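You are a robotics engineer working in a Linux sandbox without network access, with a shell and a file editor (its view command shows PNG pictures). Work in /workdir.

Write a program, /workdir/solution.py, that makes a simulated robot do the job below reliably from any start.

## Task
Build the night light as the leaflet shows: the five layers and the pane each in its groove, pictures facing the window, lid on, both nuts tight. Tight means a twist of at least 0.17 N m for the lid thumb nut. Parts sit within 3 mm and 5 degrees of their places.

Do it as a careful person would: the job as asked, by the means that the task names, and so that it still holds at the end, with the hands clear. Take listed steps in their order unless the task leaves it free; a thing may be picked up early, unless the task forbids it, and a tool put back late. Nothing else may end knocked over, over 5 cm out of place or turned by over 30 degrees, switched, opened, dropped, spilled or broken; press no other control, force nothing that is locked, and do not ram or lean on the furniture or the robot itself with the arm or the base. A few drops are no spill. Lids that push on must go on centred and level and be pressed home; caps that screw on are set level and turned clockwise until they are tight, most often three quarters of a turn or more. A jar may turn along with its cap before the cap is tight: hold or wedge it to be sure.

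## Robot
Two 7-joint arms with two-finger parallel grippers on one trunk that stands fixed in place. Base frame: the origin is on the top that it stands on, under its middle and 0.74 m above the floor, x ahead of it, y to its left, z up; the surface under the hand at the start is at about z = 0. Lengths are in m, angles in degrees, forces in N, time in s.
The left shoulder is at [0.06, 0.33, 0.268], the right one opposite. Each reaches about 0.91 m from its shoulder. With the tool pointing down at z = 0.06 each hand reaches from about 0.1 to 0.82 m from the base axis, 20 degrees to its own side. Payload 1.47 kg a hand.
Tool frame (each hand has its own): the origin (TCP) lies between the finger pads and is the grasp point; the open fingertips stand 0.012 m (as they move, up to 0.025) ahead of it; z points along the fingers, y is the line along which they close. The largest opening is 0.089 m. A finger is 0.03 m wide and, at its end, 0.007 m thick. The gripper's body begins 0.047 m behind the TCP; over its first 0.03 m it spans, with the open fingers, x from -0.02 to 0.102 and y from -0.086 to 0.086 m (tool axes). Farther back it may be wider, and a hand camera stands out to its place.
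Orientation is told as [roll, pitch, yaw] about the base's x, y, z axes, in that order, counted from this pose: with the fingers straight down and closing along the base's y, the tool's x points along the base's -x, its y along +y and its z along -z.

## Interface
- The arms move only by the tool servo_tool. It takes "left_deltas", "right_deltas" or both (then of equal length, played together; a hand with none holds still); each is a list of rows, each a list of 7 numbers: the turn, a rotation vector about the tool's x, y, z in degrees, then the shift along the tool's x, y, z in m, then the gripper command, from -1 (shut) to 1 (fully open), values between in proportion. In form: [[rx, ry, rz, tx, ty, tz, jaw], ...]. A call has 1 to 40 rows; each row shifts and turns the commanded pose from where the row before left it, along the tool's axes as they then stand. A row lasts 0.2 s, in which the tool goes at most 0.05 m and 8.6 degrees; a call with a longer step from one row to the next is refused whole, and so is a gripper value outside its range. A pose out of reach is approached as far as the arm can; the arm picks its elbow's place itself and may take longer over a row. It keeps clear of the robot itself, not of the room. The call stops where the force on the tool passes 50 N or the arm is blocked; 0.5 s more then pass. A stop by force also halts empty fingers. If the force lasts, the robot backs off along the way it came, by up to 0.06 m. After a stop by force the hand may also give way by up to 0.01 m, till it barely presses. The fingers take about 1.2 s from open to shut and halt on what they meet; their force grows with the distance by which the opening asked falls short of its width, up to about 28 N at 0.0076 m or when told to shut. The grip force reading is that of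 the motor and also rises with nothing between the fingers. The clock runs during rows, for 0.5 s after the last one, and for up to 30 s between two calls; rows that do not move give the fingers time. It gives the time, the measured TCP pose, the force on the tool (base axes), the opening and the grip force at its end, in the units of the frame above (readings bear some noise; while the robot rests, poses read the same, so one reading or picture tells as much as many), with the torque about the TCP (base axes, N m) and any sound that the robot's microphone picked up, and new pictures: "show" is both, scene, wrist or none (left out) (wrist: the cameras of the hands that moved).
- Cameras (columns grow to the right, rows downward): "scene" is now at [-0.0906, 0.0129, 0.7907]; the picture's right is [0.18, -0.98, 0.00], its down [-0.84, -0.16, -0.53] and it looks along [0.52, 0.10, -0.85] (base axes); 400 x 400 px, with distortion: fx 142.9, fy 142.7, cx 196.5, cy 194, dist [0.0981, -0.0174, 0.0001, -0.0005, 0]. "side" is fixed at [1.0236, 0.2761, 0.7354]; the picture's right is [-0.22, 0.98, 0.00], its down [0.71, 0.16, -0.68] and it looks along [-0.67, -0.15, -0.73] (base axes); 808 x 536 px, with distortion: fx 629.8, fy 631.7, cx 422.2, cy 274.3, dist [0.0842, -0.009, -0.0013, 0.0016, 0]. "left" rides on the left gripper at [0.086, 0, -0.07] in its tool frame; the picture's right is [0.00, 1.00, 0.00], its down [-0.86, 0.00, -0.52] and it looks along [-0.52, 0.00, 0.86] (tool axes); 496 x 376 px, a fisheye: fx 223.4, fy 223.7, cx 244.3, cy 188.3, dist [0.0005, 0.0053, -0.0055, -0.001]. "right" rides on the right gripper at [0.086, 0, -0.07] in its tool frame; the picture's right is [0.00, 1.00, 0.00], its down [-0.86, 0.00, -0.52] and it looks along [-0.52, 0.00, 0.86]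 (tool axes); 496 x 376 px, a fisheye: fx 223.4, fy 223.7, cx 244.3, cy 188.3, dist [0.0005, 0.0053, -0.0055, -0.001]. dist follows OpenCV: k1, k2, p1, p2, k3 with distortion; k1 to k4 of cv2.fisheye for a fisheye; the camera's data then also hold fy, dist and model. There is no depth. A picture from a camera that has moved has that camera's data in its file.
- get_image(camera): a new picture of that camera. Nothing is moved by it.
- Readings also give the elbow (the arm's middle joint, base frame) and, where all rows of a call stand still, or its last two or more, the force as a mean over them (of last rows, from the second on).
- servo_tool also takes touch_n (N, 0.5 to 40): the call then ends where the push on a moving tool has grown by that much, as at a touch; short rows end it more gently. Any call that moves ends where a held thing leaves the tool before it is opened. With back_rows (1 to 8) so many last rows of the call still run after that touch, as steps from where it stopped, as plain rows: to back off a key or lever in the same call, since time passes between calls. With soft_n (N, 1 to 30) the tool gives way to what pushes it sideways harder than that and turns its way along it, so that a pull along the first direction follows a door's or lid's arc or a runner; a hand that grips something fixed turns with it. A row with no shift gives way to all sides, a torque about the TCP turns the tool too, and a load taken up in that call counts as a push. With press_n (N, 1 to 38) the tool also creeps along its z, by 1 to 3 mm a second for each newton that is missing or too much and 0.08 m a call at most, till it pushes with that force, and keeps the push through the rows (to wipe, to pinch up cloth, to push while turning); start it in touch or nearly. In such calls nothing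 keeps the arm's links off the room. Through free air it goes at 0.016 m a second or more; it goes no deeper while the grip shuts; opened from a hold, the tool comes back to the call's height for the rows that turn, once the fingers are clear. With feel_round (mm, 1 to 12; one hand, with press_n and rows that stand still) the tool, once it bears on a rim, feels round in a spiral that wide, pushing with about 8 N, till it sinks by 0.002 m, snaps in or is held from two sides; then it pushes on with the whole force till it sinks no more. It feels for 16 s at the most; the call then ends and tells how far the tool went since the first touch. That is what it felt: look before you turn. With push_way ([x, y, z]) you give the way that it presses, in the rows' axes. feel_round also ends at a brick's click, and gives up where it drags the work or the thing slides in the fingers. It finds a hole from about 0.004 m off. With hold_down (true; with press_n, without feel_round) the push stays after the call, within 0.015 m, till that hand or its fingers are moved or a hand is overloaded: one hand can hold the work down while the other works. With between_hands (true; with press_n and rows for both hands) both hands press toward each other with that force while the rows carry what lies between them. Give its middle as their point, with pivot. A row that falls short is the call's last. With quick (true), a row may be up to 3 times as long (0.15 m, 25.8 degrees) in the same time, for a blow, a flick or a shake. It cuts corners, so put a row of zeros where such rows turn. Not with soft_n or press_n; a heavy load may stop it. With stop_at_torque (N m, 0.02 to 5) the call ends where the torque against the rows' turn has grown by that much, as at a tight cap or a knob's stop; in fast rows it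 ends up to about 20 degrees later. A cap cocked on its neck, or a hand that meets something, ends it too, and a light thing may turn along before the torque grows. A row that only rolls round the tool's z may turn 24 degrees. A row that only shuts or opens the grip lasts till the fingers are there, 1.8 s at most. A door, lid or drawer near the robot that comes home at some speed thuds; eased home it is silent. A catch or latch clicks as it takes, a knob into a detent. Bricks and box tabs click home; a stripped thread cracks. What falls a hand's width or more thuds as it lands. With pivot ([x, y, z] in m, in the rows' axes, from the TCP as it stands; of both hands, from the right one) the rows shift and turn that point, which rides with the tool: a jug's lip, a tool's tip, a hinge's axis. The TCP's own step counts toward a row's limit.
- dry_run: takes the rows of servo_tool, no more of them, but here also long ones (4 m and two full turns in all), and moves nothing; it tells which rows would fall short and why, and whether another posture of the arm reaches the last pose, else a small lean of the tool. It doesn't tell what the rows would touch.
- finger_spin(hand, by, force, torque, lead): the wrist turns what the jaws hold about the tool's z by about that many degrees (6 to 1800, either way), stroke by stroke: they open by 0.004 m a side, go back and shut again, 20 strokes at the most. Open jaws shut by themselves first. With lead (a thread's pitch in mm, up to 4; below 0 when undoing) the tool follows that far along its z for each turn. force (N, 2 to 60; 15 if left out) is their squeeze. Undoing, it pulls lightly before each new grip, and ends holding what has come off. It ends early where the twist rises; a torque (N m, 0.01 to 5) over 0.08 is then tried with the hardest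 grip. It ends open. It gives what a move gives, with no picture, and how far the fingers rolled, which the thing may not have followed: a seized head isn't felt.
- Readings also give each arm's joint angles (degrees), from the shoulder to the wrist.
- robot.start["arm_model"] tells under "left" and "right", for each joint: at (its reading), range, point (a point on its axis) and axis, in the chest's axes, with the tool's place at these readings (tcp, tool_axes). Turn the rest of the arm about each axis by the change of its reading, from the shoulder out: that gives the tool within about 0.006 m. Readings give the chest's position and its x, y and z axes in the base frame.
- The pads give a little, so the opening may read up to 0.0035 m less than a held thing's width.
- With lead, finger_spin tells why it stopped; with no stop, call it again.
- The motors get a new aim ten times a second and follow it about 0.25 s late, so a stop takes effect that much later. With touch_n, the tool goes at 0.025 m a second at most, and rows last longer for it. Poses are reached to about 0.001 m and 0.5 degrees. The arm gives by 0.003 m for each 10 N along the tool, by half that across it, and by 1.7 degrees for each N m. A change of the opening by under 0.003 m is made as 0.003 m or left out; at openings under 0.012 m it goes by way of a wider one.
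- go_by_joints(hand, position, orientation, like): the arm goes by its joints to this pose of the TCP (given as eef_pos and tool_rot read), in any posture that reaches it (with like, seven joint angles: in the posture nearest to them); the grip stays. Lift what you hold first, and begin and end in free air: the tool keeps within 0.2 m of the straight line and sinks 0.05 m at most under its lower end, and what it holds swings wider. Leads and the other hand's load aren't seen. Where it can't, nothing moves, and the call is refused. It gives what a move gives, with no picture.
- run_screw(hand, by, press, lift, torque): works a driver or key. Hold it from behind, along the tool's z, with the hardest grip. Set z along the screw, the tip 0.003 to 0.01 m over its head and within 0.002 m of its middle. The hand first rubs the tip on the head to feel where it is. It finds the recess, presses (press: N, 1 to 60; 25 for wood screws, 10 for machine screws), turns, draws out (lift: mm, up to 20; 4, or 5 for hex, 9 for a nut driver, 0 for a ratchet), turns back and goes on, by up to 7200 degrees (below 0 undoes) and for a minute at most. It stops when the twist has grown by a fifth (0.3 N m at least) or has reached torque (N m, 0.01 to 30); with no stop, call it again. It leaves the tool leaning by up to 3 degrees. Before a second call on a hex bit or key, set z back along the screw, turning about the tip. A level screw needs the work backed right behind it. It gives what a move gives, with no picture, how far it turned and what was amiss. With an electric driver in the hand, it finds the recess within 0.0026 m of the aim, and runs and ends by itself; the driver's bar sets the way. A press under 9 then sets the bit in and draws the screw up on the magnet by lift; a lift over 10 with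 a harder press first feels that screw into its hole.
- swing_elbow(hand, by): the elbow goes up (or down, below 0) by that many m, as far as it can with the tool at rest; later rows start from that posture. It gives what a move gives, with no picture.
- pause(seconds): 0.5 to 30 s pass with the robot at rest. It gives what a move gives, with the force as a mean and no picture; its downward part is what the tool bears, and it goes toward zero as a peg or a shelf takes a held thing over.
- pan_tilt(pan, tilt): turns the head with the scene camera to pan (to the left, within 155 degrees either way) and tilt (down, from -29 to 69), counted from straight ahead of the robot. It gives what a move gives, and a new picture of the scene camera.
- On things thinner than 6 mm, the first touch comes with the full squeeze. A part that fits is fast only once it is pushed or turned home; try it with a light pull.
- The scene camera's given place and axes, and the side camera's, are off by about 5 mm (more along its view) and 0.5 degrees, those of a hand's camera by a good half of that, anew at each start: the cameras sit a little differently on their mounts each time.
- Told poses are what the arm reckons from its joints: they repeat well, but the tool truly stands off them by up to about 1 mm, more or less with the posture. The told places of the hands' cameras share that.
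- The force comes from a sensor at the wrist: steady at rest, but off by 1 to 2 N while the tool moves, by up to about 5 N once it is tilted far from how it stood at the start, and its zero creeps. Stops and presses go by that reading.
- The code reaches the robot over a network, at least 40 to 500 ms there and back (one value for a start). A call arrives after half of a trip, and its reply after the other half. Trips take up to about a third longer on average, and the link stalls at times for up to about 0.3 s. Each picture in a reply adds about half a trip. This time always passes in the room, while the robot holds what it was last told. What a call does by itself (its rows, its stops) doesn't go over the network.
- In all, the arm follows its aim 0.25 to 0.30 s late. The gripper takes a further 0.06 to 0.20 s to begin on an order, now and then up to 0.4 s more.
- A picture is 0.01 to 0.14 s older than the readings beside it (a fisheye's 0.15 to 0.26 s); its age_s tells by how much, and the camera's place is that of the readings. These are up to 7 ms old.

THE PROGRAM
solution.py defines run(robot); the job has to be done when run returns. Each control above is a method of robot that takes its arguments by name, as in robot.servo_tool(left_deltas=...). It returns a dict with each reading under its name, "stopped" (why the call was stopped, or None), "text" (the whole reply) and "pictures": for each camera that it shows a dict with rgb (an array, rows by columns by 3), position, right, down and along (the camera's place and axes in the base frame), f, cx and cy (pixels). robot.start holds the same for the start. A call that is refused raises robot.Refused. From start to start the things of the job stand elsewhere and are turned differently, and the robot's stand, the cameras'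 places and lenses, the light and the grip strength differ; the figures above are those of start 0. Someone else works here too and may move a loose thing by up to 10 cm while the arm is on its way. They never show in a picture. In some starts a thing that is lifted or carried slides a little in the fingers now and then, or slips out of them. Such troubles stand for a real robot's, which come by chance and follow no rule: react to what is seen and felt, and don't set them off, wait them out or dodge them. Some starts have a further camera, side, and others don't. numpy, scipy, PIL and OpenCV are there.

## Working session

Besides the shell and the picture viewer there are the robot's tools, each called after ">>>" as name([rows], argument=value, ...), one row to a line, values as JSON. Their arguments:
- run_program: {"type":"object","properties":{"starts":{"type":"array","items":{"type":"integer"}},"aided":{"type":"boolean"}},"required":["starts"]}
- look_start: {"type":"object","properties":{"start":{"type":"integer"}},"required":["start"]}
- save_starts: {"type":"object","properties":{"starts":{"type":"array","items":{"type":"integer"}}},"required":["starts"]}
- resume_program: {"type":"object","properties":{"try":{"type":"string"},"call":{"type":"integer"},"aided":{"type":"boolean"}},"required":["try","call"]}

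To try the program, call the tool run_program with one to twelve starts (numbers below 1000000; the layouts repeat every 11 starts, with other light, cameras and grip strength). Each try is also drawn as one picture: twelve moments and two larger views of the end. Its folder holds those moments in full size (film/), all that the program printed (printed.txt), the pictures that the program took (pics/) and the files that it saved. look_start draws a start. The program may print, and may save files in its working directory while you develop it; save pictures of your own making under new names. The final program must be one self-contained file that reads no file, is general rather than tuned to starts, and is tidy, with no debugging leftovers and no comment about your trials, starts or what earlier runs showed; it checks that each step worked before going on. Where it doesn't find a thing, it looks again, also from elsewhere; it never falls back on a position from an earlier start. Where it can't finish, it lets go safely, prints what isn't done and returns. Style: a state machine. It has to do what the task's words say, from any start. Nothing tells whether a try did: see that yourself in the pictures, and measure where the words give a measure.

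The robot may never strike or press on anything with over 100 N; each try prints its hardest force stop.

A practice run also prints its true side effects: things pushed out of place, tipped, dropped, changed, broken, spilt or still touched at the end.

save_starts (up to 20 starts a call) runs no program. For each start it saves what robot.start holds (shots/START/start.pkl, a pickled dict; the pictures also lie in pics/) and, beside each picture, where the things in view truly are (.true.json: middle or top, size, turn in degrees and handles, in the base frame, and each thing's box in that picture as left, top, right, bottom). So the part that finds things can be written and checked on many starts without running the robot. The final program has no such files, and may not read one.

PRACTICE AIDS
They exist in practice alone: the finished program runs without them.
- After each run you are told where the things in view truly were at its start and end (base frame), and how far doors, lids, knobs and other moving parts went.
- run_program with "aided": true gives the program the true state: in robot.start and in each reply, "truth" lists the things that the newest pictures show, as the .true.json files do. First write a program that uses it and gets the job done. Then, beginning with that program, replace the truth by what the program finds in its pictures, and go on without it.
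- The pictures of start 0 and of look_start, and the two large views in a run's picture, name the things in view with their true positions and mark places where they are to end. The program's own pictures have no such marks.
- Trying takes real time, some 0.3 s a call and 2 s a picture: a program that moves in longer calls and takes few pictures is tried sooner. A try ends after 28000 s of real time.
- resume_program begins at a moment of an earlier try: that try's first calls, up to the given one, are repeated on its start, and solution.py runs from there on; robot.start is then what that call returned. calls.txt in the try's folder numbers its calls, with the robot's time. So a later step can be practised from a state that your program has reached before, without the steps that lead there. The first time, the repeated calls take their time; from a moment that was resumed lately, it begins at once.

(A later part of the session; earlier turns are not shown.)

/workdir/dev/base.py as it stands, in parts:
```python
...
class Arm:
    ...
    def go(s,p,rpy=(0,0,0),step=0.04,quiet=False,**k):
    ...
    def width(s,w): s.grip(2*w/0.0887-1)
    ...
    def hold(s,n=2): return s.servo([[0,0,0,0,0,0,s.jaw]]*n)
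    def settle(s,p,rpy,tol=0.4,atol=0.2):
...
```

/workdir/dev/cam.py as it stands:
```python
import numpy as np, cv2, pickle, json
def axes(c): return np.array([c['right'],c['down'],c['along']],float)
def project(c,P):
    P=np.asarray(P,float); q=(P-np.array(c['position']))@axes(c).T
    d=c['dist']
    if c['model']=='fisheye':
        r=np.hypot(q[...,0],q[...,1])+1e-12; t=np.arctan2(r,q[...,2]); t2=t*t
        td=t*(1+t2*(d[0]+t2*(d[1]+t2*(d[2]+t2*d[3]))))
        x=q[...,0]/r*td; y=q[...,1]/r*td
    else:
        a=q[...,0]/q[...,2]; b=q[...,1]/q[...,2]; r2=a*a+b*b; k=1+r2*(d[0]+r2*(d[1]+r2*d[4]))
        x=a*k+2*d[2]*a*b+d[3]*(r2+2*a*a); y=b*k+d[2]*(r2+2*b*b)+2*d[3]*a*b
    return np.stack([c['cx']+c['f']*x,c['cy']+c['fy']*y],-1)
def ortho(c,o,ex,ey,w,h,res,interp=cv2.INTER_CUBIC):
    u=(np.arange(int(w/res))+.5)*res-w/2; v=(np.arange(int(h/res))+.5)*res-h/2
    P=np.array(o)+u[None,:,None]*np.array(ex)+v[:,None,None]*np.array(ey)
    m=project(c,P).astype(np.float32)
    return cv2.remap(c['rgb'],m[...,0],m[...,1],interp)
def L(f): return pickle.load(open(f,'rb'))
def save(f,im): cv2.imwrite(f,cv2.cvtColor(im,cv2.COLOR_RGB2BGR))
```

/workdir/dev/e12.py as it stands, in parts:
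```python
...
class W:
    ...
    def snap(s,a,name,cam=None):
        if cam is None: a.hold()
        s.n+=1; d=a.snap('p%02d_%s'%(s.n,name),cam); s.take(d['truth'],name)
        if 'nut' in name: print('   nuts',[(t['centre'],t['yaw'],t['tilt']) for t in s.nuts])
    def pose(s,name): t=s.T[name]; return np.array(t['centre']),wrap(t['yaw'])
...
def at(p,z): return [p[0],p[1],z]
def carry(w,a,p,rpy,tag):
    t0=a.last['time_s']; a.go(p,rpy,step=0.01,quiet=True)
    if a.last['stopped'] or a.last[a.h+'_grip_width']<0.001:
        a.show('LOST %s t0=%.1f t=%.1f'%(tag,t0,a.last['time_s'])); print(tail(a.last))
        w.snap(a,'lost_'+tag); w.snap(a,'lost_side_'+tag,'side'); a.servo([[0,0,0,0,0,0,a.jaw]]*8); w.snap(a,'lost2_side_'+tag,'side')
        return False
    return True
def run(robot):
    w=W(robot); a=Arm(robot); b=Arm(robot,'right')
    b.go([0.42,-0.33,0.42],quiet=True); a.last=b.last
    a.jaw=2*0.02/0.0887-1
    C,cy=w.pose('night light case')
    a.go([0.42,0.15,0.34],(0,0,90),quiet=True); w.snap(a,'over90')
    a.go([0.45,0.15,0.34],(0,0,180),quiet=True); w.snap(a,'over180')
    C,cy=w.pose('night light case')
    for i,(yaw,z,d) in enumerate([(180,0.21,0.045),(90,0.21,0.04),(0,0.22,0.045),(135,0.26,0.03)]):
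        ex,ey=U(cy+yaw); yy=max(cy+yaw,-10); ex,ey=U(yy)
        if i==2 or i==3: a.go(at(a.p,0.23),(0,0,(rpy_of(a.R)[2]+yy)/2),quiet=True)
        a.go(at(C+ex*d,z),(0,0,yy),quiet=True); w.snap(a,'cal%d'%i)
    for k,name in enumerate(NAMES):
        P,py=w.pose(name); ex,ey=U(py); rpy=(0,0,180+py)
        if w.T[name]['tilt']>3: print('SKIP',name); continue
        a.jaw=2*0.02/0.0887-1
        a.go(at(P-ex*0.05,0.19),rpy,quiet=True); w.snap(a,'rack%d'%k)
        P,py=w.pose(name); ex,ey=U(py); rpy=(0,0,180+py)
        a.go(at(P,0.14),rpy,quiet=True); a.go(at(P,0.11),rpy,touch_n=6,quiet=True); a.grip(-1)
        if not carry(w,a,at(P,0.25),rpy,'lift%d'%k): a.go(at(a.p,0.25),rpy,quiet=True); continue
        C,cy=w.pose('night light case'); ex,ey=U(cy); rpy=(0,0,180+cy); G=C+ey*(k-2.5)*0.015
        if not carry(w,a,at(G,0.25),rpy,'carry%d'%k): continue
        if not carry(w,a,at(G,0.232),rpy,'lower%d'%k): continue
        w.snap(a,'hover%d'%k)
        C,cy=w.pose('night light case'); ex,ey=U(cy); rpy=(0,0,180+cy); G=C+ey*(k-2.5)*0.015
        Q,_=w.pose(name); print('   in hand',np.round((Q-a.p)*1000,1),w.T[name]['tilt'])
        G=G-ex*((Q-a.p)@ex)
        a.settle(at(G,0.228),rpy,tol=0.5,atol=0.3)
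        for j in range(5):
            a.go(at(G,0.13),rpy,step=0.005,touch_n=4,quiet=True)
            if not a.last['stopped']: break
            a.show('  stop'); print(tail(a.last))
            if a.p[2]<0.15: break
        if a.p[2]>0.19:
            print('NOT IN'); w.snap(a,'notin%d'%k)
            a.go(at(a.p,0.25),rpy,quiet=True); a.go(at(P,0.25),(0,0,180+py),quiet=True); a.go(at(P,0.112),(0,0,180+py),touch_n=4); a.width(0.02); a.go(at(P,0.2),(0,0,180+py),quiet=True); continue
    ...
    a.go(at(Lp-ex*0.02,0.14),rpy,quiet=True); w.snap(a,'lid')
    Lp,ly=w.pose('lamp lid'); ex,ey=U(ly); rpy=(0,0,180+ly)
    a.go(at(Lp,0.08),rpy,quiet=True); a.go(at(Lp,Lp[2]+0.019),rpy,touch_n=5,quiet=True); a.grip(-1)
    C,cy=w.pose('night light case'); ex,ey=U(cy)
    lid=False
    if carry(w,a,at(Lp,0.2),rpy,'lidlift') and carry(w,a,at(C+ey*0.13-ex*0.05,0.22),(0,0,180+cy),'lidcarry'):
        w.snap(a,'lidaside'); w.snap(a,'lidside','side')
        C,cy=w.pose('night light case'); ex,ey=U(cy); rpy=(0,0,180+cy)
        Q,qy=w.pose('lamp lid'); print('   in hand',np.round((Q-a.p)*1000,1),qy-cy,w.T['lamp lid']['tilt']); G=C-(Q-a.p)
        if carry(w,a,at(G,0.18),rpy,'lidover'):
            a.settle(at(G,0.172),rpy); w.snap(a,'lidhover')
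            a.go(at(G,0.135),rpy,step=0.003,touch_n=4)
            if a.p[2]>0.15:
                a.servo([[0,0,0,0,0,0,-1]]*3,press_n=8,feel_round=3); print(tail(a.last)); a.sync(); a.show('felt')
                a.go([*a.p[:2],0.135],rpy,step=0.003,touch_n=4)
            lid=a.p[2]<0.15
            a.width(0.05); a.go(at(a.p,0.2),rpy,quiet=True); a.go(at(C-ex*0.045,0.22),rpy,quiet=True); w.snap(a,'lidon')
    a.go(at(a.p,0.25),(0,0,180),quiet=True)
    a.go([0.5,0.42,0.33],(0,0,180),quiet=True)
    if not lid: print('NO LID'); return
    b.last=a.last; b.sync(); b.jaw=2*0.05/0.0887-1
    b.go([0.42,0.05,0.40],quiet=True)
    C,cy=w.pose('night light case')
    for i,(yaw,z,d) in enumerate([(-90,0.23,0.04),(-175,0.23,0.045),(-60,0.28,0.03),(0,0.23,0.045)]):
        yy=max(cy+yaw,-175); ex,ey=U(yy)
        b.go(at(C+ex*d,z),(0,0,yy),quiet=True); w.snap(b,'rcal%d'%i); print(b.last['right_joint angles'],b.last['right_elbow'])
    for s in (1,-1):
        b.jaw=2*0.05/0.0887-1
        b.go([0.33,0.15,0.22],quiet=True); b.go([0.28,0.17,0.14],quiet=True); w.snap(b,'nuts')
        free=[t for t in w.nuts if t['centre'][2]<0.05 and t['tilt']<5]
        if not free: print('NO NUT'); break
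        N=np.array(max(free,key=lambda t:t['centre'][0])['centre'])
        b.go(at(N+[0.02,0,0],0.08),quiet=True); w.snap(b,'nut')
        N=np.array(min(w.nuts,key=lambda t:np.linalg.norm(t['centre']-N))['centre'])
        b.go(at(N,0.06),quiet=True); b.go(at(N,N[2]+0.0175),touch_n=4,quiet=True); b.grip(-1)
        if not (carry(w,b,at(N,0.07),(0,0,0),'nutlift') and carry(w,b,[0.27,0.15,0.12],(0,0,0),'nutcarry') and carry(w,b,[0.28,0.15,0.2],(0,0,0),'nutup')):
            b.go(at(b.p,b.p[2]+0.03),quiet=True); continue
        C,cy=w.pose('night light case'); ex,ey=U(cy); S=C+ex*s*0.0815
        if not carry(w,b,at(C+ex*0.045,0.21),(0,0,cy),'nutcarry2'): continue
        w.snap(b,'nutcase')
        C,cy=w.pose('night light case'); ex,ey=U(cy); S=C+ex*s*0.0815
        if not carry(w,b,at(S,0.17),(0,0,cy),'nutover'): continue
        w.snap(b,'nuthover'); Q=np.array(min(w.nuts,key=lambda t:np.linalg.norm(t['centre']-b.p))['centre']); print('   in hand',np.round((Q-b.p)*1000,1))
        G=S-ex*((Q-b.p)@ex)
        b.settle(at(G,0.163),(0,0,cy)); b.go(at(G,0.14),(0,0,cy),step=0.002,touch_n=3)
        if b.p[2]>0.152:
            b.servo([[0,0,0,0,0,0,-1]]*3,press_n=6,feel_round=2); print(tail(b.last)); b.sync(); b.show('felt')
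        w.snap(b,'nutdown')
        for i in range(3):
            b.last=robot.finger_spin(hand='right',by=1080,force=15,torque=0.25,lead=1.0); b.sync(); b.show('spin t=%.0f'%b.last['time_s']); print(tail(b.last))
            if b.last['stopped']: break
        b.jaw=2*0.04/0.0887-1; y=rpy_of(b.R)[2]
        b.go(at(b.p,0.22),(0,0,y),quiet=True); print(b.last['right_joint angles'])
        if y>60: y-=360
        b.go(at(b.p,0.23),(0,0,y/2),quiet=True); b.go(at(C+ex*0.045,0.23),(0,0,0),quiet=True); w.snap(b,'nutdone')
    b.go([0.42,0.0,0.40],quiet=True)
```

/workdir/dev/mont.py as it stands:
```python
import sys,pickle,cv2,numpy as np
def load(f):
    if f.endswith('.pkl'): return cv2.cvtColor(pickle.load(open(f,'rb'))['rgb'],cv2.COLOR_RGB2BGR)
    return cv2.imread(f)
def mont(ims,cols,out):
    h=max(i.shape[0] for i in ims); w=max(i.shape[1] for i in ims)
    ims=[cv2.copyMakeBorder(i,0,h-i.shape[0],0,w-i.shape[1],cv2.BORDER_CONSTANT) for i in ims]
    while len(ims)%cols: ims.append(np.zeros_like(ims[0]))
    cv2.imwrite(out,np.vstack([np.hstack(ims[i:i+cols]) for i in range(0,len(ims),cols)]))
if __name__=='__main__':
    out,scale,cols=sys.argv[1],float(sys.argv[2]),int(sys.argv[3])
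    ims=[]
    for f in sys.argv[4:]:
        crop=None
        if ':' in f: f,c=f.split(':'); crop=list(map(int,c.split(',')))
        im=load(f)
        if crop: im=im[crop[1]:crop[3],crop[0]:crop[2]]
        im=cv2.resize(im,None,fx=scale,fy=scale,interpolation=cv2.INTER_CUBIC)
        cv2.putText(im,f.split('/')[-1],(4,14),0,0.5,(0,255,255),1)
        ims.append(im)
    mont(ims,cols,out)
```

View /workdir/v1.png

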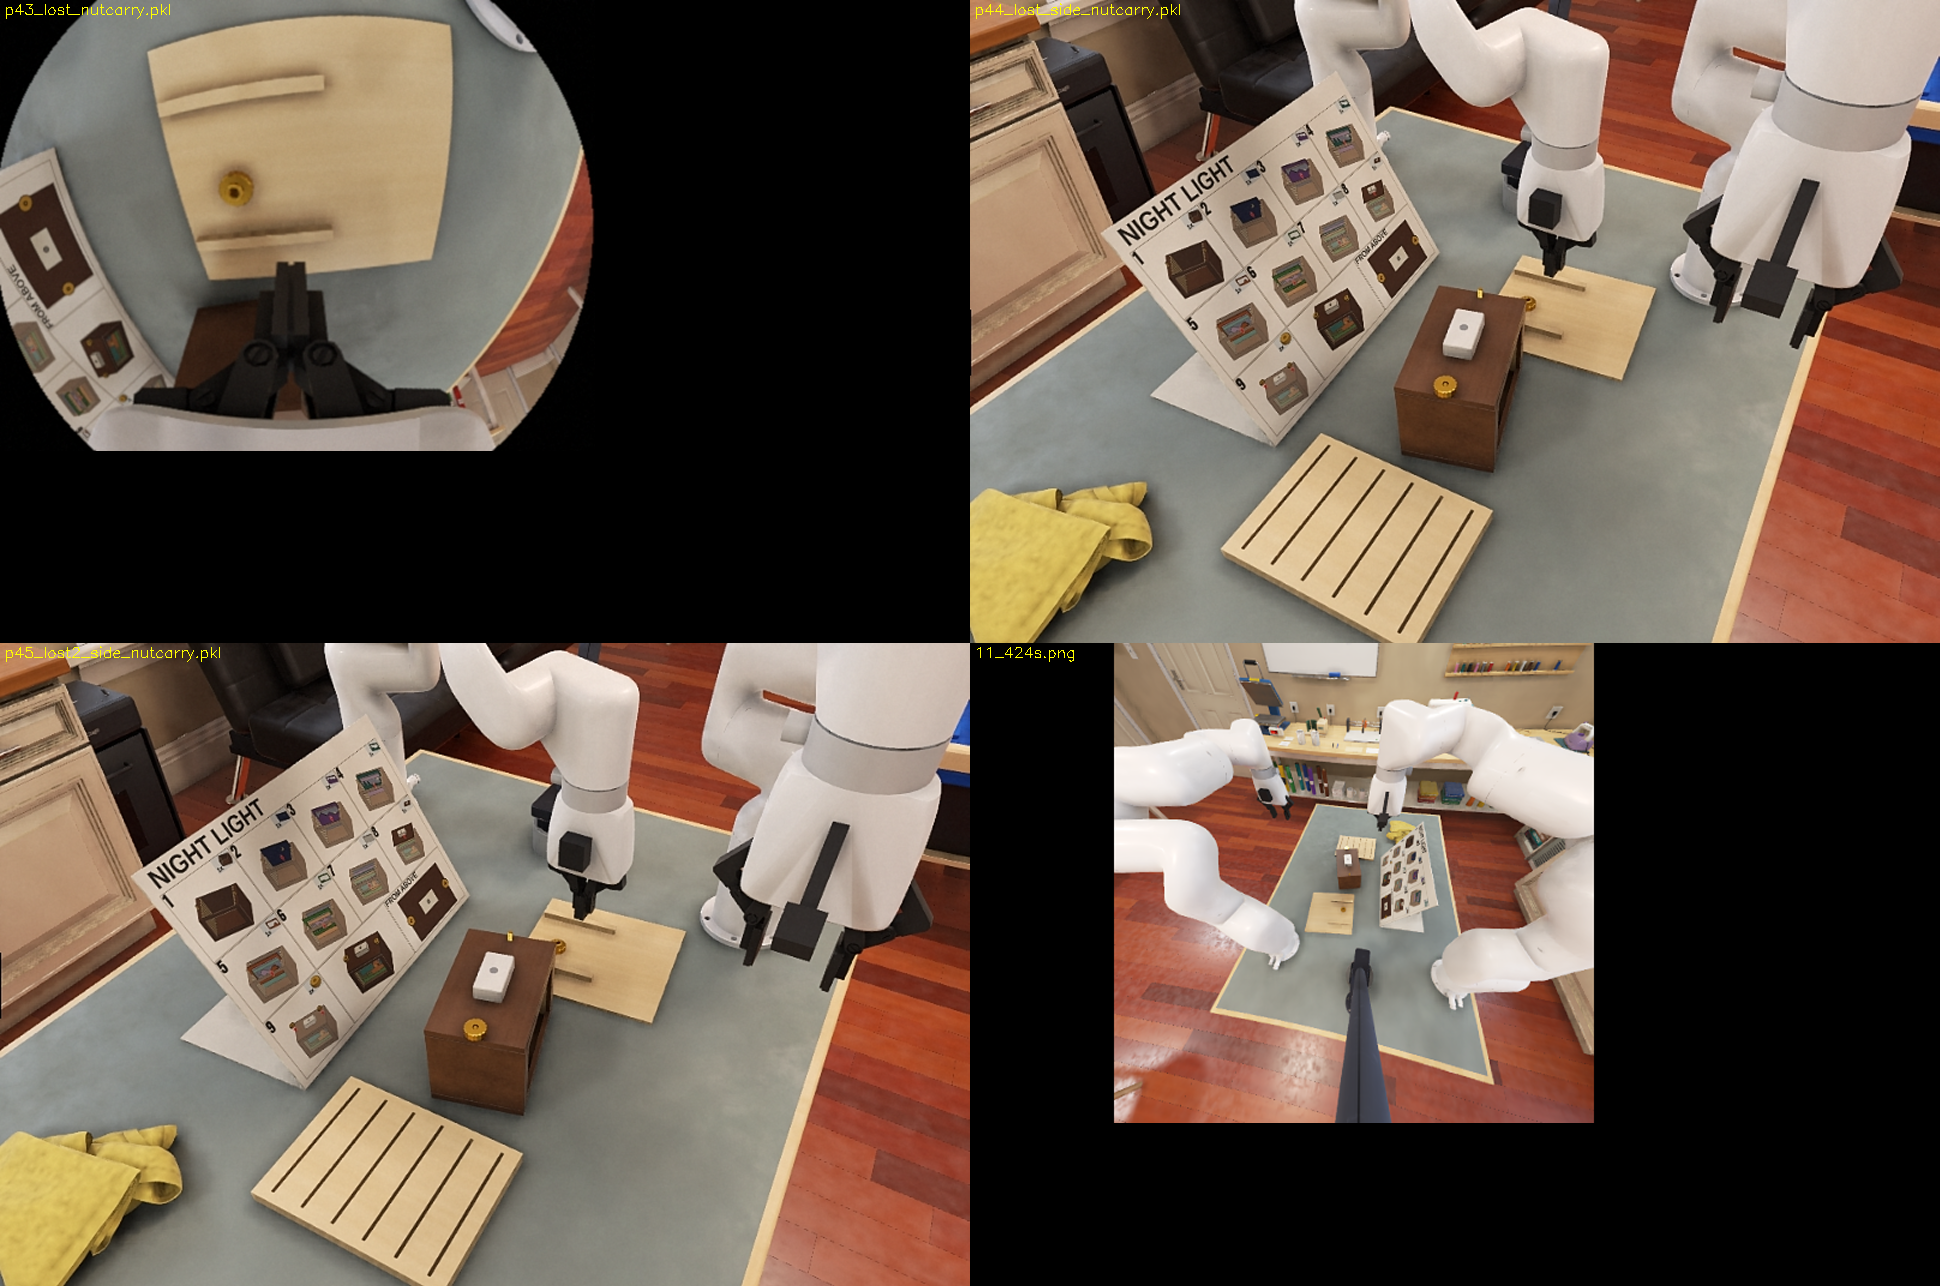

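```bash
cd /workdir && python - <<'EOF'
import sys; sys.path.insert(0,'dev')
from cam import *
from mont import mont
import glob
ims=[]
def crop(f,P,r=32,s=6):
    c=L(glob.glob(f)[0]); u=project(c,P).astype(int)
    im=cv2.getRectSubPix(c['rgb'],(2*r,2*r),(float(u[0]),float(u[1]))); ims.append(cv2.cvtColor(cv2.resize(im,None,fx=s,fy=s,interpolation=cv2.INTER_CUBIC),cv2.COLOR_RGB2BGR))
c=L('runs/014_start3/p43_lost_nutcarry.pkl'); print(c['truth'])
im=c['rgb'][125:189,165:229]; ims.append(cv2.cvtColor(cv2.resize(im,None,fx=6,fy=6,interpolation=cv2.INTER_CUBIC),cv2.COLOR_RGB2BGR))
crop('runs/014_start3/p42_nut.pkl',[0.189,0.229,0.013])
crop('runs/014_start3/p41_nuts.pkl',[0.189,0.229,0.013])
crop('runs/014_start3/p38_nuthover.pkl',[0.54,0.154,0.145],48,4)
crop('runs/014_start3/p40_nutdone.pkl',[0.539,0.15,0.127])
crop('runs/014_start3/p44*.pkl',[0.539,0.15,0.127],24,8)
crop('runs/014_start3/p*_lidside.pkl',[0.189,0.229,0.013],24,8)
crop('runs/014_start3/p*_nutcase.pkl',[0.505,0.143,0.19],48,4)
mont(ims,4,'v1.png')
EOF
```

```text
[]
```

View /workdir/v1.png

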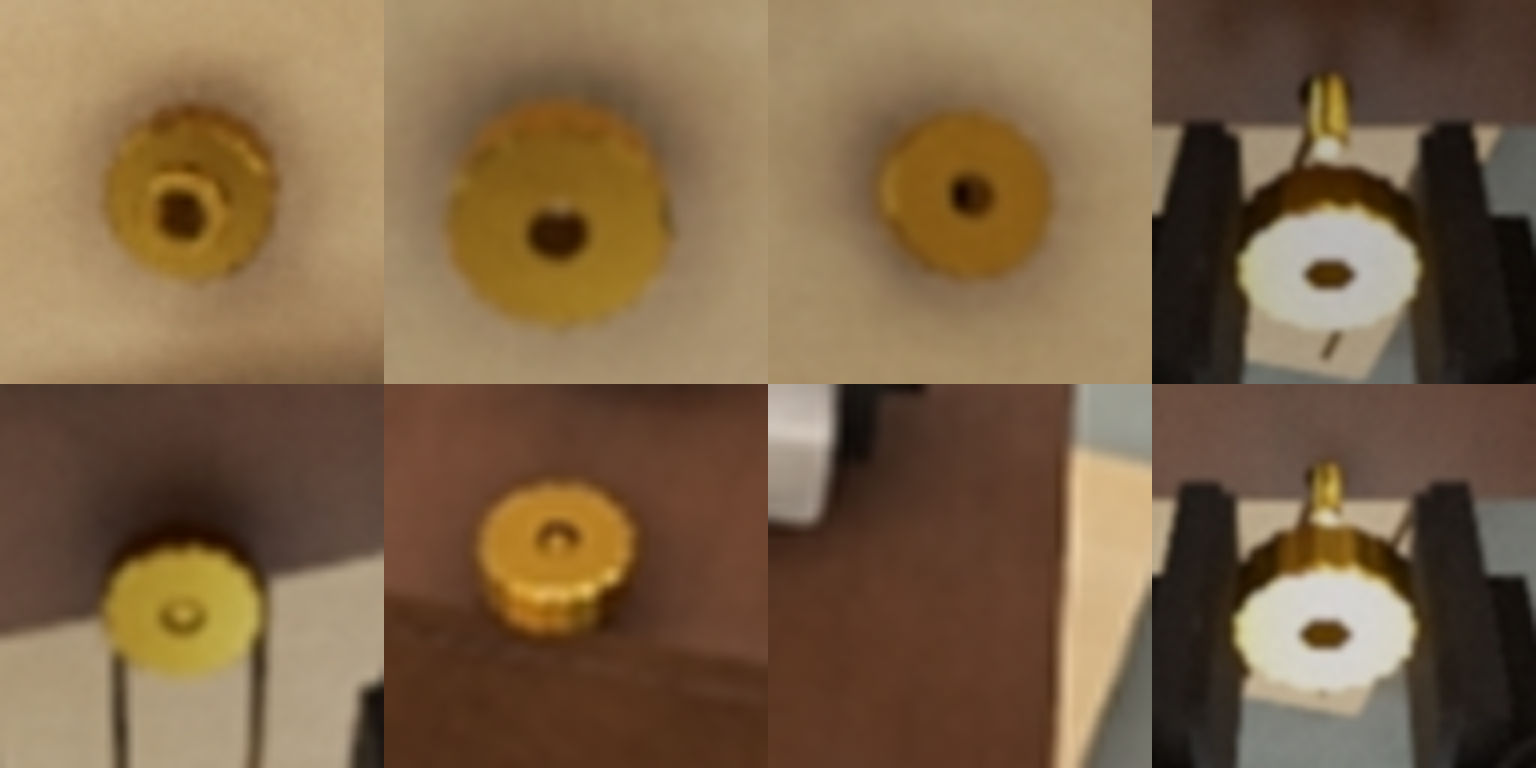

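```bash
cd /workdir && python - <<'EOF'
s=open('dev/e12.py').read()
s=s.replace("""        if cam is None: a.hold()
""","""        if not (name.startswith('lost') or name in ('over180','board','nuts','nutcase','hover2','hover5')): return
        if cam is None: a.hold()
""")
s=s.replace("t0=a.last['time_s']; a.go(p,rpy,step=0.01,quiet=True)","t0=a.last['time_s']; a.go(p,rpy,step=0.01 if 'lift' in tag else 0.02,quiet=True)")
s=s.replace("Q,_=w.pose(name); print('   in hand',np.round((Q-a.p)*1000,1),w.T[name]['tilt'])\n        G=G-ex*((Q-a.p)@ex)","")
s=s.replace("Q,qy=w.pose('lamp lid'); print('   in hand',np.round((Q-a.p)*1000,1),qy-cy,w.T['lamp lid']['tilt']); G=C-(Q-a.p)","G=C")
s=s.replace("w.snap(b,'nuthover'); Q=np.array(min(w.nuts,key=lambda t:np.linalg.norm(t['centre']-b.p))['centre']); print('   in hand',np.round((Q-b.p)*1000,1))\n        G=S-ex*((Q-b.p)@ex)","G=S")
s=s.replace("for i in range(3):\n            b.last=robot.finger_spin","b.width(0.04)\n        for i in range(0):\n            b.last=robot.finger_spin")
s=s.replace("for i,(yaw,z,d) in enumerate([(180,0.21,0.045),(90,0.21,0.04),(0,0.22,0.045),(135,0.26,0.03)]):","for i,(yaw,z,d) in enumerate([]):")
s=s.replace("for i,(yaw,z,d) in enumerate([(-90,0.23,0.04),(-175,0.23,0.045),(-60,0.28,0.03),(0,0.23,0.045)]):","for i,(yaw,z,d) in enumerate([(0,0.25,0.045)]):")
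s=s.replace("N[2]+0.0175","N[2]+0.0195")
s=s.replace("a.settle(at(G,0.228),rpy,tol=0.5,atol=0.3)","a.settle(at(G,0.228),rpy,tol=0.7,atol=0.4)")
s+='''
_run=run
def run(robot):
    import builtins
    log=open('log.txt','w')
    def pr(*a):
        t=' '.join(map(str,a)); log.write(t+'\\n'); log.flush()
        if t.startswith(('LOST','SHORT','NOT','NO ')): builtins.print(t[:75])
    globals()['print']=pr
    _run(robot)
'''
open('dev/e13.py','w').write(s)
EOF
cat dev/base.py dev/e13.py > solution.py
```

```text
(no output)
```

>>> run_program(starts=[20,21,22,23,24,25,26,27,28,30], aided=true)

```text
start 20: the program ran to its end; ended at 259 s after 154 calls; force stops 0; side effects: none; picture: runs/015_start20/film.png
truly, at the start (base frame, m): night light case middle [0.451, 0.111, 0.066], turned 155.0 degrees; sky layer middle [0.67, 0.134, 0.054], turned 180.0 degrees; mountain layer middle [0.67, 0.02, 0.054], turned -180.0 degrees; forest layer middle [0.67, 0.21, 0.054], turned 180.0 degrees; cottage layer middle [0.67, 0.058, 0.054], turned 180.0 degrees; meadow layer middle [0.67, 0.172, 0.054], turned 180.0 degrees; night light pane middle [0.67, 0.096, 0.054], turned 180.0 degrees; lamp lid middle [0.183, 0.108, 0.03], turned 173.0 degrees; lid thumb nut middle [0.237, 0.212, 0.013], turned 83.0 degrees; lid thumb nut middle [0.158, 0.222, 0.013], turned 83.0 degrees; night light leaflet middle [0.307, -0.126, 0.133], turned 178.0 degrees; lamp lid board middle [0.189, 0.152, 0.008], turned 173.0 degrees
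truly, at the end (base frame, m): night light case middle [0.451, 0.111, 0.066], turned 155.0 degrees; sky layer middle [0.436, 0.077, 0.062], turned 155.0 degrees; mountain layer middle [0.442, 0.091, 0.062], turned 155.0 degrees; forest layer middle [0.448, 0.105, 0.062], turned 155.0 degrees; cottage layer middle [0.454, 0.118, 0.062], turned 155.0 degrees; meadow layer middle [0.46, 0.132, 0.062], turned 155.0 degrees; night light pane middle [0.467, 0.145, 0.062], turned 155.0 degrees; lamp lid middle [0.452, 0.111, 0.126], turned 155.0 degrees; lid thumb nut middle [0.524, 0.077, 0.13], turned 57.0 degrees; lid thumb nut middle [0.377, 0.145, 0.13], turned 54.0 degrees; night light leaflet middle [0.307, -0.126, 0.133], turned 178.0 degrees

start 21: the program ran to its end; ended at 231 s after 137 calls; force stops 0; side effects: none; picture: runs/015_start21/film.png
truly, at the start (base frame, m): night light case middle [0.432, 0.175, 0.066], turned -179.0 degrees; sky layer middle [0.67, 0.134, 0.054], turned 180.0 degrees; mountain layer middle [0.67, 0.02, 0.054], turned -180.0 degrees; forest layer middle [0.67, 0.21, 0.054], turned 180.0 degrees; cottage layer middle [0.67, 0.058, 0.054], turned 180.0 degrees; meadow layer middle [0.67, 0.172, 0.054], turned 180.0 degrees; night light pane middle [0.67, 0.096, 0.054], turned 180.0 degrees; lamp lid middle [0.185, 0.081, 0.03], turned 168.0 degrees; lid thumb nut middle [0.248, 0.18, 0.013], turned 78.0 degrees; lid thumb nut middle [0.169, 0.197, 0.013], turned 78.0 degrees; night light leaflet middle [0.495, -0.138, 0.133], turned 173.0 degrees; layer rack middle [0.67, 0.115, 0.008], turned 180.0 degrees; lamp lid board middle [0.195, 0.125, 0.008], turned 168.0 degrees
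truly, at the end (base frame, m): night light case middle [0.432, 0.175, 0.066], turned -179.0 degrees; sky layer middle [0.432, 0.138, 0.062], turned -179.0 degrees; mountain layer middle [0.432, 0.152, 0.062], turned -179.0 degrees; forest layer middle [0.432, 0.168, 0.062], turned -179.0 degrees; cottage layer middle [0.67, 0.061, 0.054], turned -180.0 degrees; meadow layer middle [0.679, 0.147, 0.018], turned -180.0 degrees; night light pane middle [0.67, 0.093, 0.054], turned -180.0 degrees; lamp lid middle [0.432, 0.175, 0.126], turned -179.0 degrees; lid thumb nut middle [0.513, 0.176, 0.13], turned 78.0 degrees; lid thumb nut middle [0.351, 0.173, 0.13], turned 75.0 degrees; night light leaflet middle [0.495, -0.138, 0.133], turned 173.0 degrees
LOST lift3 t0=93.7 t=96.6 [0.6694, 0.0579, 0.2219] [0.1, 0.0, 179.8] F [0.2
LOST carry4 t0=110.7 t=111.6 [0.6493, 0.1744, 0.2493] [0.1, 0.1, -179.7] F

start 22: the program ran to its end; ended at 251 s after 144 calls; force stops 0; side effects: none; picture: runs/015_start22/film.png
truly, at the start (base frame, m): night light case middle [0.457, 0.146, 0.066], turned 177.0 degrees; sky layer middle [0.67, 0.134, 0.054], turned -180.0 degrees; mountain layer middle [0.67, 0.02, 0.054], turned -180.0 degrees; forest layer middle [0.67, 0.21, 0.054], turned -180.0 degrees; cottage layer middle [0.67, 0.058, 0.054], turned -180.0 degrees; meadow layer middle [0.67, 0.172, 0.054], turned -180.0 degrees; night light pane middle [0.67, 0.096, 0.054], turned -180.0 degrees; lamp lid middle [0.184, 0.079, 0.03], turned 168.0 degrees; lid thumb nut middle [0.246, 0.178, 0.013], turned 78.0 degrees; lid thumb nut middle [0.168, 0.195, 0.013], turned 78.0 degrees; night light leaflet middle [0.458, -0.155, 0.133], turned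 172.0 degrees; lamp lid board middle [0.193, 0.123, 0.008], turned 168.0 degrees; layer rack middle [0.67, 0.115, 0.008], turned -180.0 degrees
truly, at the end (base frame, m): night light case middle [0.457, 0.146, 0.066], turned 177.0 degrees; sky layer middle [0.454, 0.109, 0.062], turned 177.0 degrees; mountain layer middle [0.456, 0.123, 0.062], turned 177.0 degrees; forest layer middle [0.456, 0.139, 0.062], turned 177.0 degrees; cottage layer middle [0.669, 0.061, 0.054], turned 180.0 degrees; meadow layer middle [0.457, 0.169, 0.062], turned 177.0 degrees; night light pane middle [0.459, 0.183, 0.062], turned 177.0 degrees; lamp lid middle [0.457, 0.146, 0.126], turned 177.0 degrees; lid thumb nut middle [0.376, 0.15, 0.131], turned 64.0 degrees; lid thumb nut middle [0.168, 0.195, 0.013], turned 78.0 degrees; night light leaflet middle [0.458, -0.155, 0.133], turned 172.0 degrees
LOST lift3 t0=95.2 t=96.9 [0.6705, 0.0583, 0.1635] [0.0, -0.1, -180.0] F [0
LOST nutlift t0=212.4 t=213.9 [0.2462, 0.178, 0.0696] [-0.1, 0.1, -0.1] F [

start 23: the program ran to its end; ended at 299 s after 161 calls; force stops 0; side effects: none; picture: runs/015_start23/film.png
truly, at the start (base frame, m): night light case middle [0.439, 0.173, 0.066], turned -179.0 degrees; sky layer middle [0.665, 0.138, 0.054], turned -179.0 degrees; mountain layer middle [0.667, 0.024, 0.054], turned -179.0 degrees; forest layer middle [0.664, 0.214, 0.054], turned -179.0 degrees; cottage layer middle [0.666, 0.062, 0.054], turned -179.0 degrees; meadow layer middle [0.664, 0.176, 0.054], turned -179.0 degrees; night light pane middle [0.666, 0.1, 0.054], turned -179.0 degrees; lamp lid middle [0.222, 0.099, 0.03], turned -179.0 degrees; lid thumb nut middle [0.261, 0.209, 0.013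], turned 91.0 degrees; lid thumb nut middle [0.181, 0.208, 0.013], turned 91.0 degrees; night light leaflet middle [0.32, -0.144, 0.133], turned 171.0 degrees; lamp lid board middle [0.221, 0.144, 0.008], turned -179.0 degrees; layer rack middle [0.665, 0.119, 0.008], turned -179.0 degrees
truly, at the end (base frame, m): night light case middle [0.431, 0.181, 0.066], turned -173.0 degrees; sky layer middle [0.435, 0.144, 0.062], turned -173.0 degrees; mountain layer middle [0.435, 0.159, 0.062], turned -173.0 degrees; forest layer middle [0.433, 0.174, 0.062], turned -173.0 degrees; cottage layer middle [0.43, 0.189, 0.062], turned -173.0 degrees; meadow layer middle [0.429, 0.204, 0.062], turned -173.0 degrees; night light pane middle [0.426, 0.218, 0.062], turned -173.0 degrees; lamp lid middle [0.432, 0.182, 0.126], turned -173.0 degrees; lid thumb nut middle [0.512, 0.191, 0.131], turned 97.0 degrees; lid thumb nut middle [0.351, 0.172, 0.13], turned 93.0 degrees; night light leaflet middle [0.32, -0.144, 0.133], turned 171.0 degrees
SHORT [0.3504 0.1674 0.2139] [0.3511 0.1708 0.22  ]  [49.2, 22.1, 12.9, 90.

start 24: the program ran to its end; ended at 258 s after 150 calls; force stops 0; side effects: none; picture: runs/015_start24/film.png
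truly, at the start (base frame, m): night light case middle [0.456, 0.124, 0.066], turned 165.0 degrees; sky layer middle [0.67, 0.134, 0.054], turned -180.0 degrees; mountain layer middle [0.67, 0.02, 0.054], turned -180.0 degrees; forest layer middle [0.67, 0.21, 0.054], turned -180.0 degrees; cottage layer middle [0.67, 0.058, 0.054], turned -180.0 degrees; meadow layer middle [0.67, 0.172, 0.054], turned -180.0 degrees; night light pane middle [0.67, 0.096, 0.054], turned -180.0 degrees; lamp lid middle [0.166, 0.101, 0.03], turned 169.0 degrees; lid thumb nut middle [0.226, 0.201, 0.013], turned 79.0 degrees; lid thumb nut middle [0.148, 0.217, 0.013], turned 79.0 degrees; night light leaflet middle [0.355, -0.159, 0.133], turned 167.0 degrees; lamp lid board middle [0.175, 0.145, 0.008], turned 169.0 degrees; layer rack middle [0.67, 0.115, 0.008], turned -180.0 degrees
truly, at the end (base frame, m): night light case middle [0.457, 0.123, 0.066], turned 165.0 degrees; sky layer middle [0.448, 0.087, 0.062], turned 166.0 degrees; mountain layer middle [0.451, 0.102, 0.062], turned 165.0 degrees; forest layer middle [0.455, 0.116, 0.062], turned 165.0 degrees; cottage layer middle [0.459, 0.13, 0.062], turned 165.0 degrees; meadow layer middle [0.463, 0.144, 0.062], turned 165.0 degrees; night light pane middle [0.467, 0.159, 0.062], turned 165.0 degrees; lamp lid middle [0.456, 0.123, 0.126], turned 165.0 degrees; lid thumb nut middle [0.535, 0.102, 0.13], turned 52.0 degrees; lid thumb nut middle [0.378, 0.144, 0.13], turned 62.0 degrees; night light leaflet middle [0.355, -0.159, 0.133], turned 167.0 degrees

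start 25: the program ran to its end; ended at 316 s after 166 calls; force stops 0; side effects: none; picture: runs/015_start25/film.png
truly, at the start (base frame, m): night light case middle [0.462, 0.128, 0.066], turned -162.0 degrees; sky layer middle [0.67, 0.138, 0.054], turned -179.0 degrees; mountain layer middle [0.672, 0.024, 0.054], turned -179.0 degrees; forest layer middle [0.668, 0.214, 0.054], turned -179.0 degrees; cottage layer middle [0.671, 0.062, 0.054], turned -179.0 degrees; meadow layer middle [0.669, 0.176, 0.054], turned -179.0 degrees; night light pane middle [0.671, 0.1, 0.054], turned -179.0 degrees; lamp lid middle [0.24, 0.124, 0.03], turned -174.0 degrees; lid thumb nut middle [0.268, 0.238, 0.013], turned 96.0 degrees; lid thumb nut middle [0.189, 0.229, 0.013], turned 96.0 degrees; night light leaflet middle [0.422, -0.155, 0.133], turned -175.0 degrees; lamp lid board middle [0.235, 0.169, 0.008], turned -174.0 degrees; layer rack middle [0.67, 0.119, 0.008], turned -179.0 degrees
truly, at the end (base frame, m): night light case middle [0.455, 0.124, 0.066], turned -145.0 degrees; sky layer middle [0.477, 0.094, 0.062], turned -145.0 degrees; mountain layer middle [0.468, 0.107, 0.062], turned -145.0 degrees; forest layer middle [0.46, 0.119, 0.062], turned -145.0 degrees; cottage layer middle [0.451, 0.131, 0.062], turned -145.0 degrees; meadow layer middle [0.442, 0.144, 0.062], turned -145.0 degrees; night light pane middle [0.433, 0.155, 0.062], turned -145.0 degrees; lamp lid middle [0.456, 0.125, 0.126], turned -145.0 degrees; lid thumb nut middle [0.521, 0.171, 0.131], turned 134.0 degrees; lid thumb nut middle [0.389, 0.078, 0.131], turned 135.0 degrees; night light leaflet middle [0.422, -0.155, 0.133], turned -175.0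 degrees
SHORT [0.5387 0.1535 0.2161] [0.5405 0.1532 0.22  ]  [38.2, 50.3, 16.0, 45.
SHORT [0.3888 0.0739 0.2156] [0.3882 0.0772 0.22  ]  [27.7, 11.4, 25.0, 106

start 26: the program ran to its end; ended at 210 s after 99 calls; force stops 0; side effects: none; picture: runs/015_start26/film.png
truly, at the start (base frame, m): night light case middle [0.453, 0.132, 0.066], turned 150.0 degrees; sky layer middle [0.67, 0.134, 0.054], turned -180.0 degrees; mountain layer middle [0.67, 0.02, 0.054], turned -180.0 degrees; forest layer middle [0.67, 0.21, 0.054], turned -180.0 degrees; cottage layer middle [0.67, 0.058, 0.054], turned -180.0 degrees; meadow layer middle [0.67, 0.172, 0.054], turned -180.0 degrees; night light pane middle [0.67, 0.096, 0.054], turned -180.0 degrees; lamp lid middle [0.206, 0.102, 0.03], turned -171.0 degrees; lid thumb nut middle [0.228, 0.217, 0.013], turned 99.0 degrees; lid thumb nut middle [0.149, 0.204, 0.013], turned 99.0 degrees; night light leaflet middle [0.423, -0.163, 0.133], turned -179.0 degrees; lamp lid board middle [0.199, 0.147, 0.008], turned -171.0 degrees; layer rack middle [0.67, 0.115, 0.008], turned -180.0 degrees
truly, at the end (base frame, m): night light case middle [0.45, 0.133, 0.066], turned 150.0 degrees; sky layer middle [0.431, 0.1, 0.062], turned 150.0 degrees; mountain layer middle [0.439, 0.113, 0.062], turned 150.0 degrees; forest layer middle [0.671, 0.207, 0.054], turned 180.0 degrees; cottage layer middle [0.453, 0.139, 0.062], turned 150.0 degrees; meadow layer middle [0.461, 0.153, 0.062], turned 150.0 degrees; night light pane middle [0.47, 0.165, 0.062], turned 150.0 degrees; lamp lid middle [0.45, 0.134, 0.126], turned 150.0 degrees; lid thumb nut middle [0.228, 0.217, 0.013], turned 99.0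 degrees; lid thumb nut middle [0.149, 0.204, 0.013], turned 99.0 degrees; night light leaflet middle [0.423, -0.163, 0.133], turned -179.0 degrees
LOST lift2 t0=70.5 t=73.2 [0.6706, 0.2108, 0.2088] [0.0, 0.0, -179.9] F [-0
NO LID

start 27: the program ran to its end; ended at 294 s after 157 calls; force stops 0; side effects: none; picture: runs/015_start27/film.png
truly, at the start (base frame, m): night light case middle [0.449, 0.146, 0.066], turned -167.0 degrees; sky layer middle [0.67, 0.134, 0.054], turned 180.0 degrees; mountain layer middle [0.67, 0.02, 0.054], turned -180.0 degrees; forest layer middle [0.67, 0.21, 0.054], turned 180.0 degrees; cottage layer middle [0.67, 0.058, 0.054], turned 180.0 degrees; meadow layer middle [0.67, 0.172, 0.054], turned 180.0 degrees; night light pane middle [0.67, 0.096, 0.054], turned 180.0 degrees; lamp lid middle [0.18, 0.067, 0.03], turned 171.0 degrees; lid thumb nut middle [0.237, 0.17, 0.013], turned 81.0 degrees; lid thumb nut middle [0.157, 0.182, 0.013], turned 81.0 degrees; night light leaflet middle [0.495, -0.162, 0.133], turned 171.0 degrees; lamp lid board middle [0.187, 0.112, 0.008], turned 171.0 degrees; layer rack middle [0.67, 0.115, 0.008], turned 180.0 degrees
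truly, at the end (base frame, m): night light case middle [0.449, 0.146, 0.066], turned -166.0 degrees; sky layer middle [0.458, 0.11, 0.062], turned -166.0 degrees; mountain layer middle [0.454, 0.124, 0.062], turned -166.0 degrees; forest layer middle [0.671, 0.214, 0.054], turned -180.0 degrees; cottage layer middle [0.447, 0.154, 0.062], turned -166.0 degrees; meadow layer middle [0.444, 0.169, 0.062], turned -166.0 degrees; night light pane middle [0.44, 0.182, 0.062], turned -166.0 degrees; lamp lid middle [0.45, 0.146, 0.126], turned -166.0 degrees; lid thumb nut middle [0.528, 0.165, 0.13], turned 93.0 degrees; lid thumb nut middle [0.37, 0.127, 0.13], turned 88.0 degrees; night light leaflet middle [0.495, -0.162, 0.133], turned 171.0 degrees
LOST lift2 t0=69.5 t=71.2 [0.6699, 0.2113, 0.1606] [-0.1, 0.0, -179.9] F [0

start 28: the program ran to its end; ended at 263 s after 143 calls; force stops 0; side effects: none; picture: runs/015_start28/film.png
truly, at the start (base frame, m): night light case middle [0.457, 0.167, 0.066], turned 176.0 degrees; sky layer middle [0.67, 0.134, 0.054], turned -180.0 degrees; mountain layer middle [0.67, 0.02, 0.054], turned -180.0 degrees; forest layer middle [0.67, 0.21, 0.054], turned -180.0 degrees; cottage layer middle [0.67, 0.058, 0.054], turned -180.0 degrees; meadow layer middle [0.67, 0.172, 0.054], turned -180.0 degrees; night light pane middle [0.67, 0.096, 0.054], turned -180.0 degrees; lamp lid middle [0.229, 0.093, 0.03], turned -165.0 degrees; lid thumb nut middle [0.24, 0.209, 0.013], turned 105.0 degrees; lid thumb nut middle [0.162, 0.189, 0.013], turned 105.0 degrees; night light leaflet middle [0.404, -0.16, 0.133], turned 180.0 degrees; lamp lid board middle [0.218, 0.136, 0.008], turned -165.0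 degrees; layer rack middle [0.67, 0.115, 0.008], turned -180.0 degrees
truly, at the end (base frame, m): night light case middle [0.457, 0.167, 0.066], turned 176.0 degrees; sky layer middle [0.454, 0.129, 0.062], turned 176.0 degrees; mountain layer middle [0.456, 0.145, 0.062], turned 176.0 degrees; forest layer middle [0.456, 0.159, 0.062], turned 176.0 degrees; cottage layer middle [0.457, 0.175, 0.062], turned 176.0 degrees; meadow layer middle [0.458, 0.189, 0.062], turned 176.0 degrees; night light pane middle [0.459, 0.205, 0.062], turned 176.0 degrees; lamp lid middle [0.458, 0.167, 0.126], turned 176.0 degrees; lid thumb nut middle [0.538, 0.161, 0.131], turned 108.0 degrees; lid thumb nut middle [0.257, 0.199, 0.013], turned 103.0 degrees; night light leaflet middle [0.404, -0.16, 0.133], turned 180.0 degrees
LOST nutlift t0=252.4 t=254.0 [0.1612, 0.1896, 0.0687] [0.2, 0.0, -0.2] F [

start 30: the program ran to its end; ended at 232 s after 139 calls; force stops 0; side effects: none; picture: runs/015_start30/film.png
truly, at the start (base frame, m): night light case middle [0.446, 0.155, 0.066], turned -167.0 degrees; sky layer middle [0.652, 0.13, 0.054], turned -176.0 degrees; mountain layer middle [0.661, 0.017, 0.054], turned -176.0 degrees; forest layer middle [0.646, 0.206, 0.054], turned -176.0 degrees; cottage layer middle [0.658, 0.054, 0.054], turned -176.0 degrees; meadow layer middle [0.649, 0.168, 0.054], turned -176.0 degrees; night light pane middle [0.655, 0.092, 0.054], turned -176.0 degrees; lamp lid middle [0.192, 0.085, 0.03], turned 168.0 degrees; lid thumb nut middle [0.255, 0.184, 0.013], turned 78.0 degrees; lid thumb nut middle [0.177, 0.201, 0.013], turned 78.0 degrees; night light leaflet middle [0.381, -0.151, 0.133], turned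 -179.0 degrees; lamp lid board middle [0.202, 0.129, 0.008], turned 168.0 degrees; layer rack middle [0.653, 0.111, 0.008], turned -176.0 degrees
truly, at the end (base frame, m): night light case middle [0.446, 0.155, 0.066], turned -167.0 degrees; sky layer middle [0.454, 0.118, 0.062], turned -167.0 degrees; mountain layer middle [0.451, 0.133, 0.062], turned -167.0 degrees; forest layer middle [0.647, 0.209, 0.054], turned -176.0 degrees; cottage layer middle [0.443, 0.162, 0.062], turned -167.0 degrees; meadow layer middle [0.44, 0.177, 0.062], turned -167.0 degrees; night light pane middle [0.437, 0.191, 0.062], turned -167.0 degrees; lamp lid middle [0.446, 0.154, 0.126], turned -167.0 degrees; lid thumb nut middle [0.367, 0.136, 0.13], turned 80.0 degrees; lid thumb nut middle [0.177, 0.201, 0.013], turned 78.0 degrees; night light leaflet middle [0.381, -0.151, 0.133], turned -179.0 degrees
LOST lift2 t0=62.3 t=66.0 [0.6466, 0.2062, 0.2489] [0.1, -0.2, -175.8] F [0
LOST nutlift t0=194.8 t=196.1 [0.2552, 0.1841, 0.07] [0.3, 0.0, 0.0] F [0.1
```

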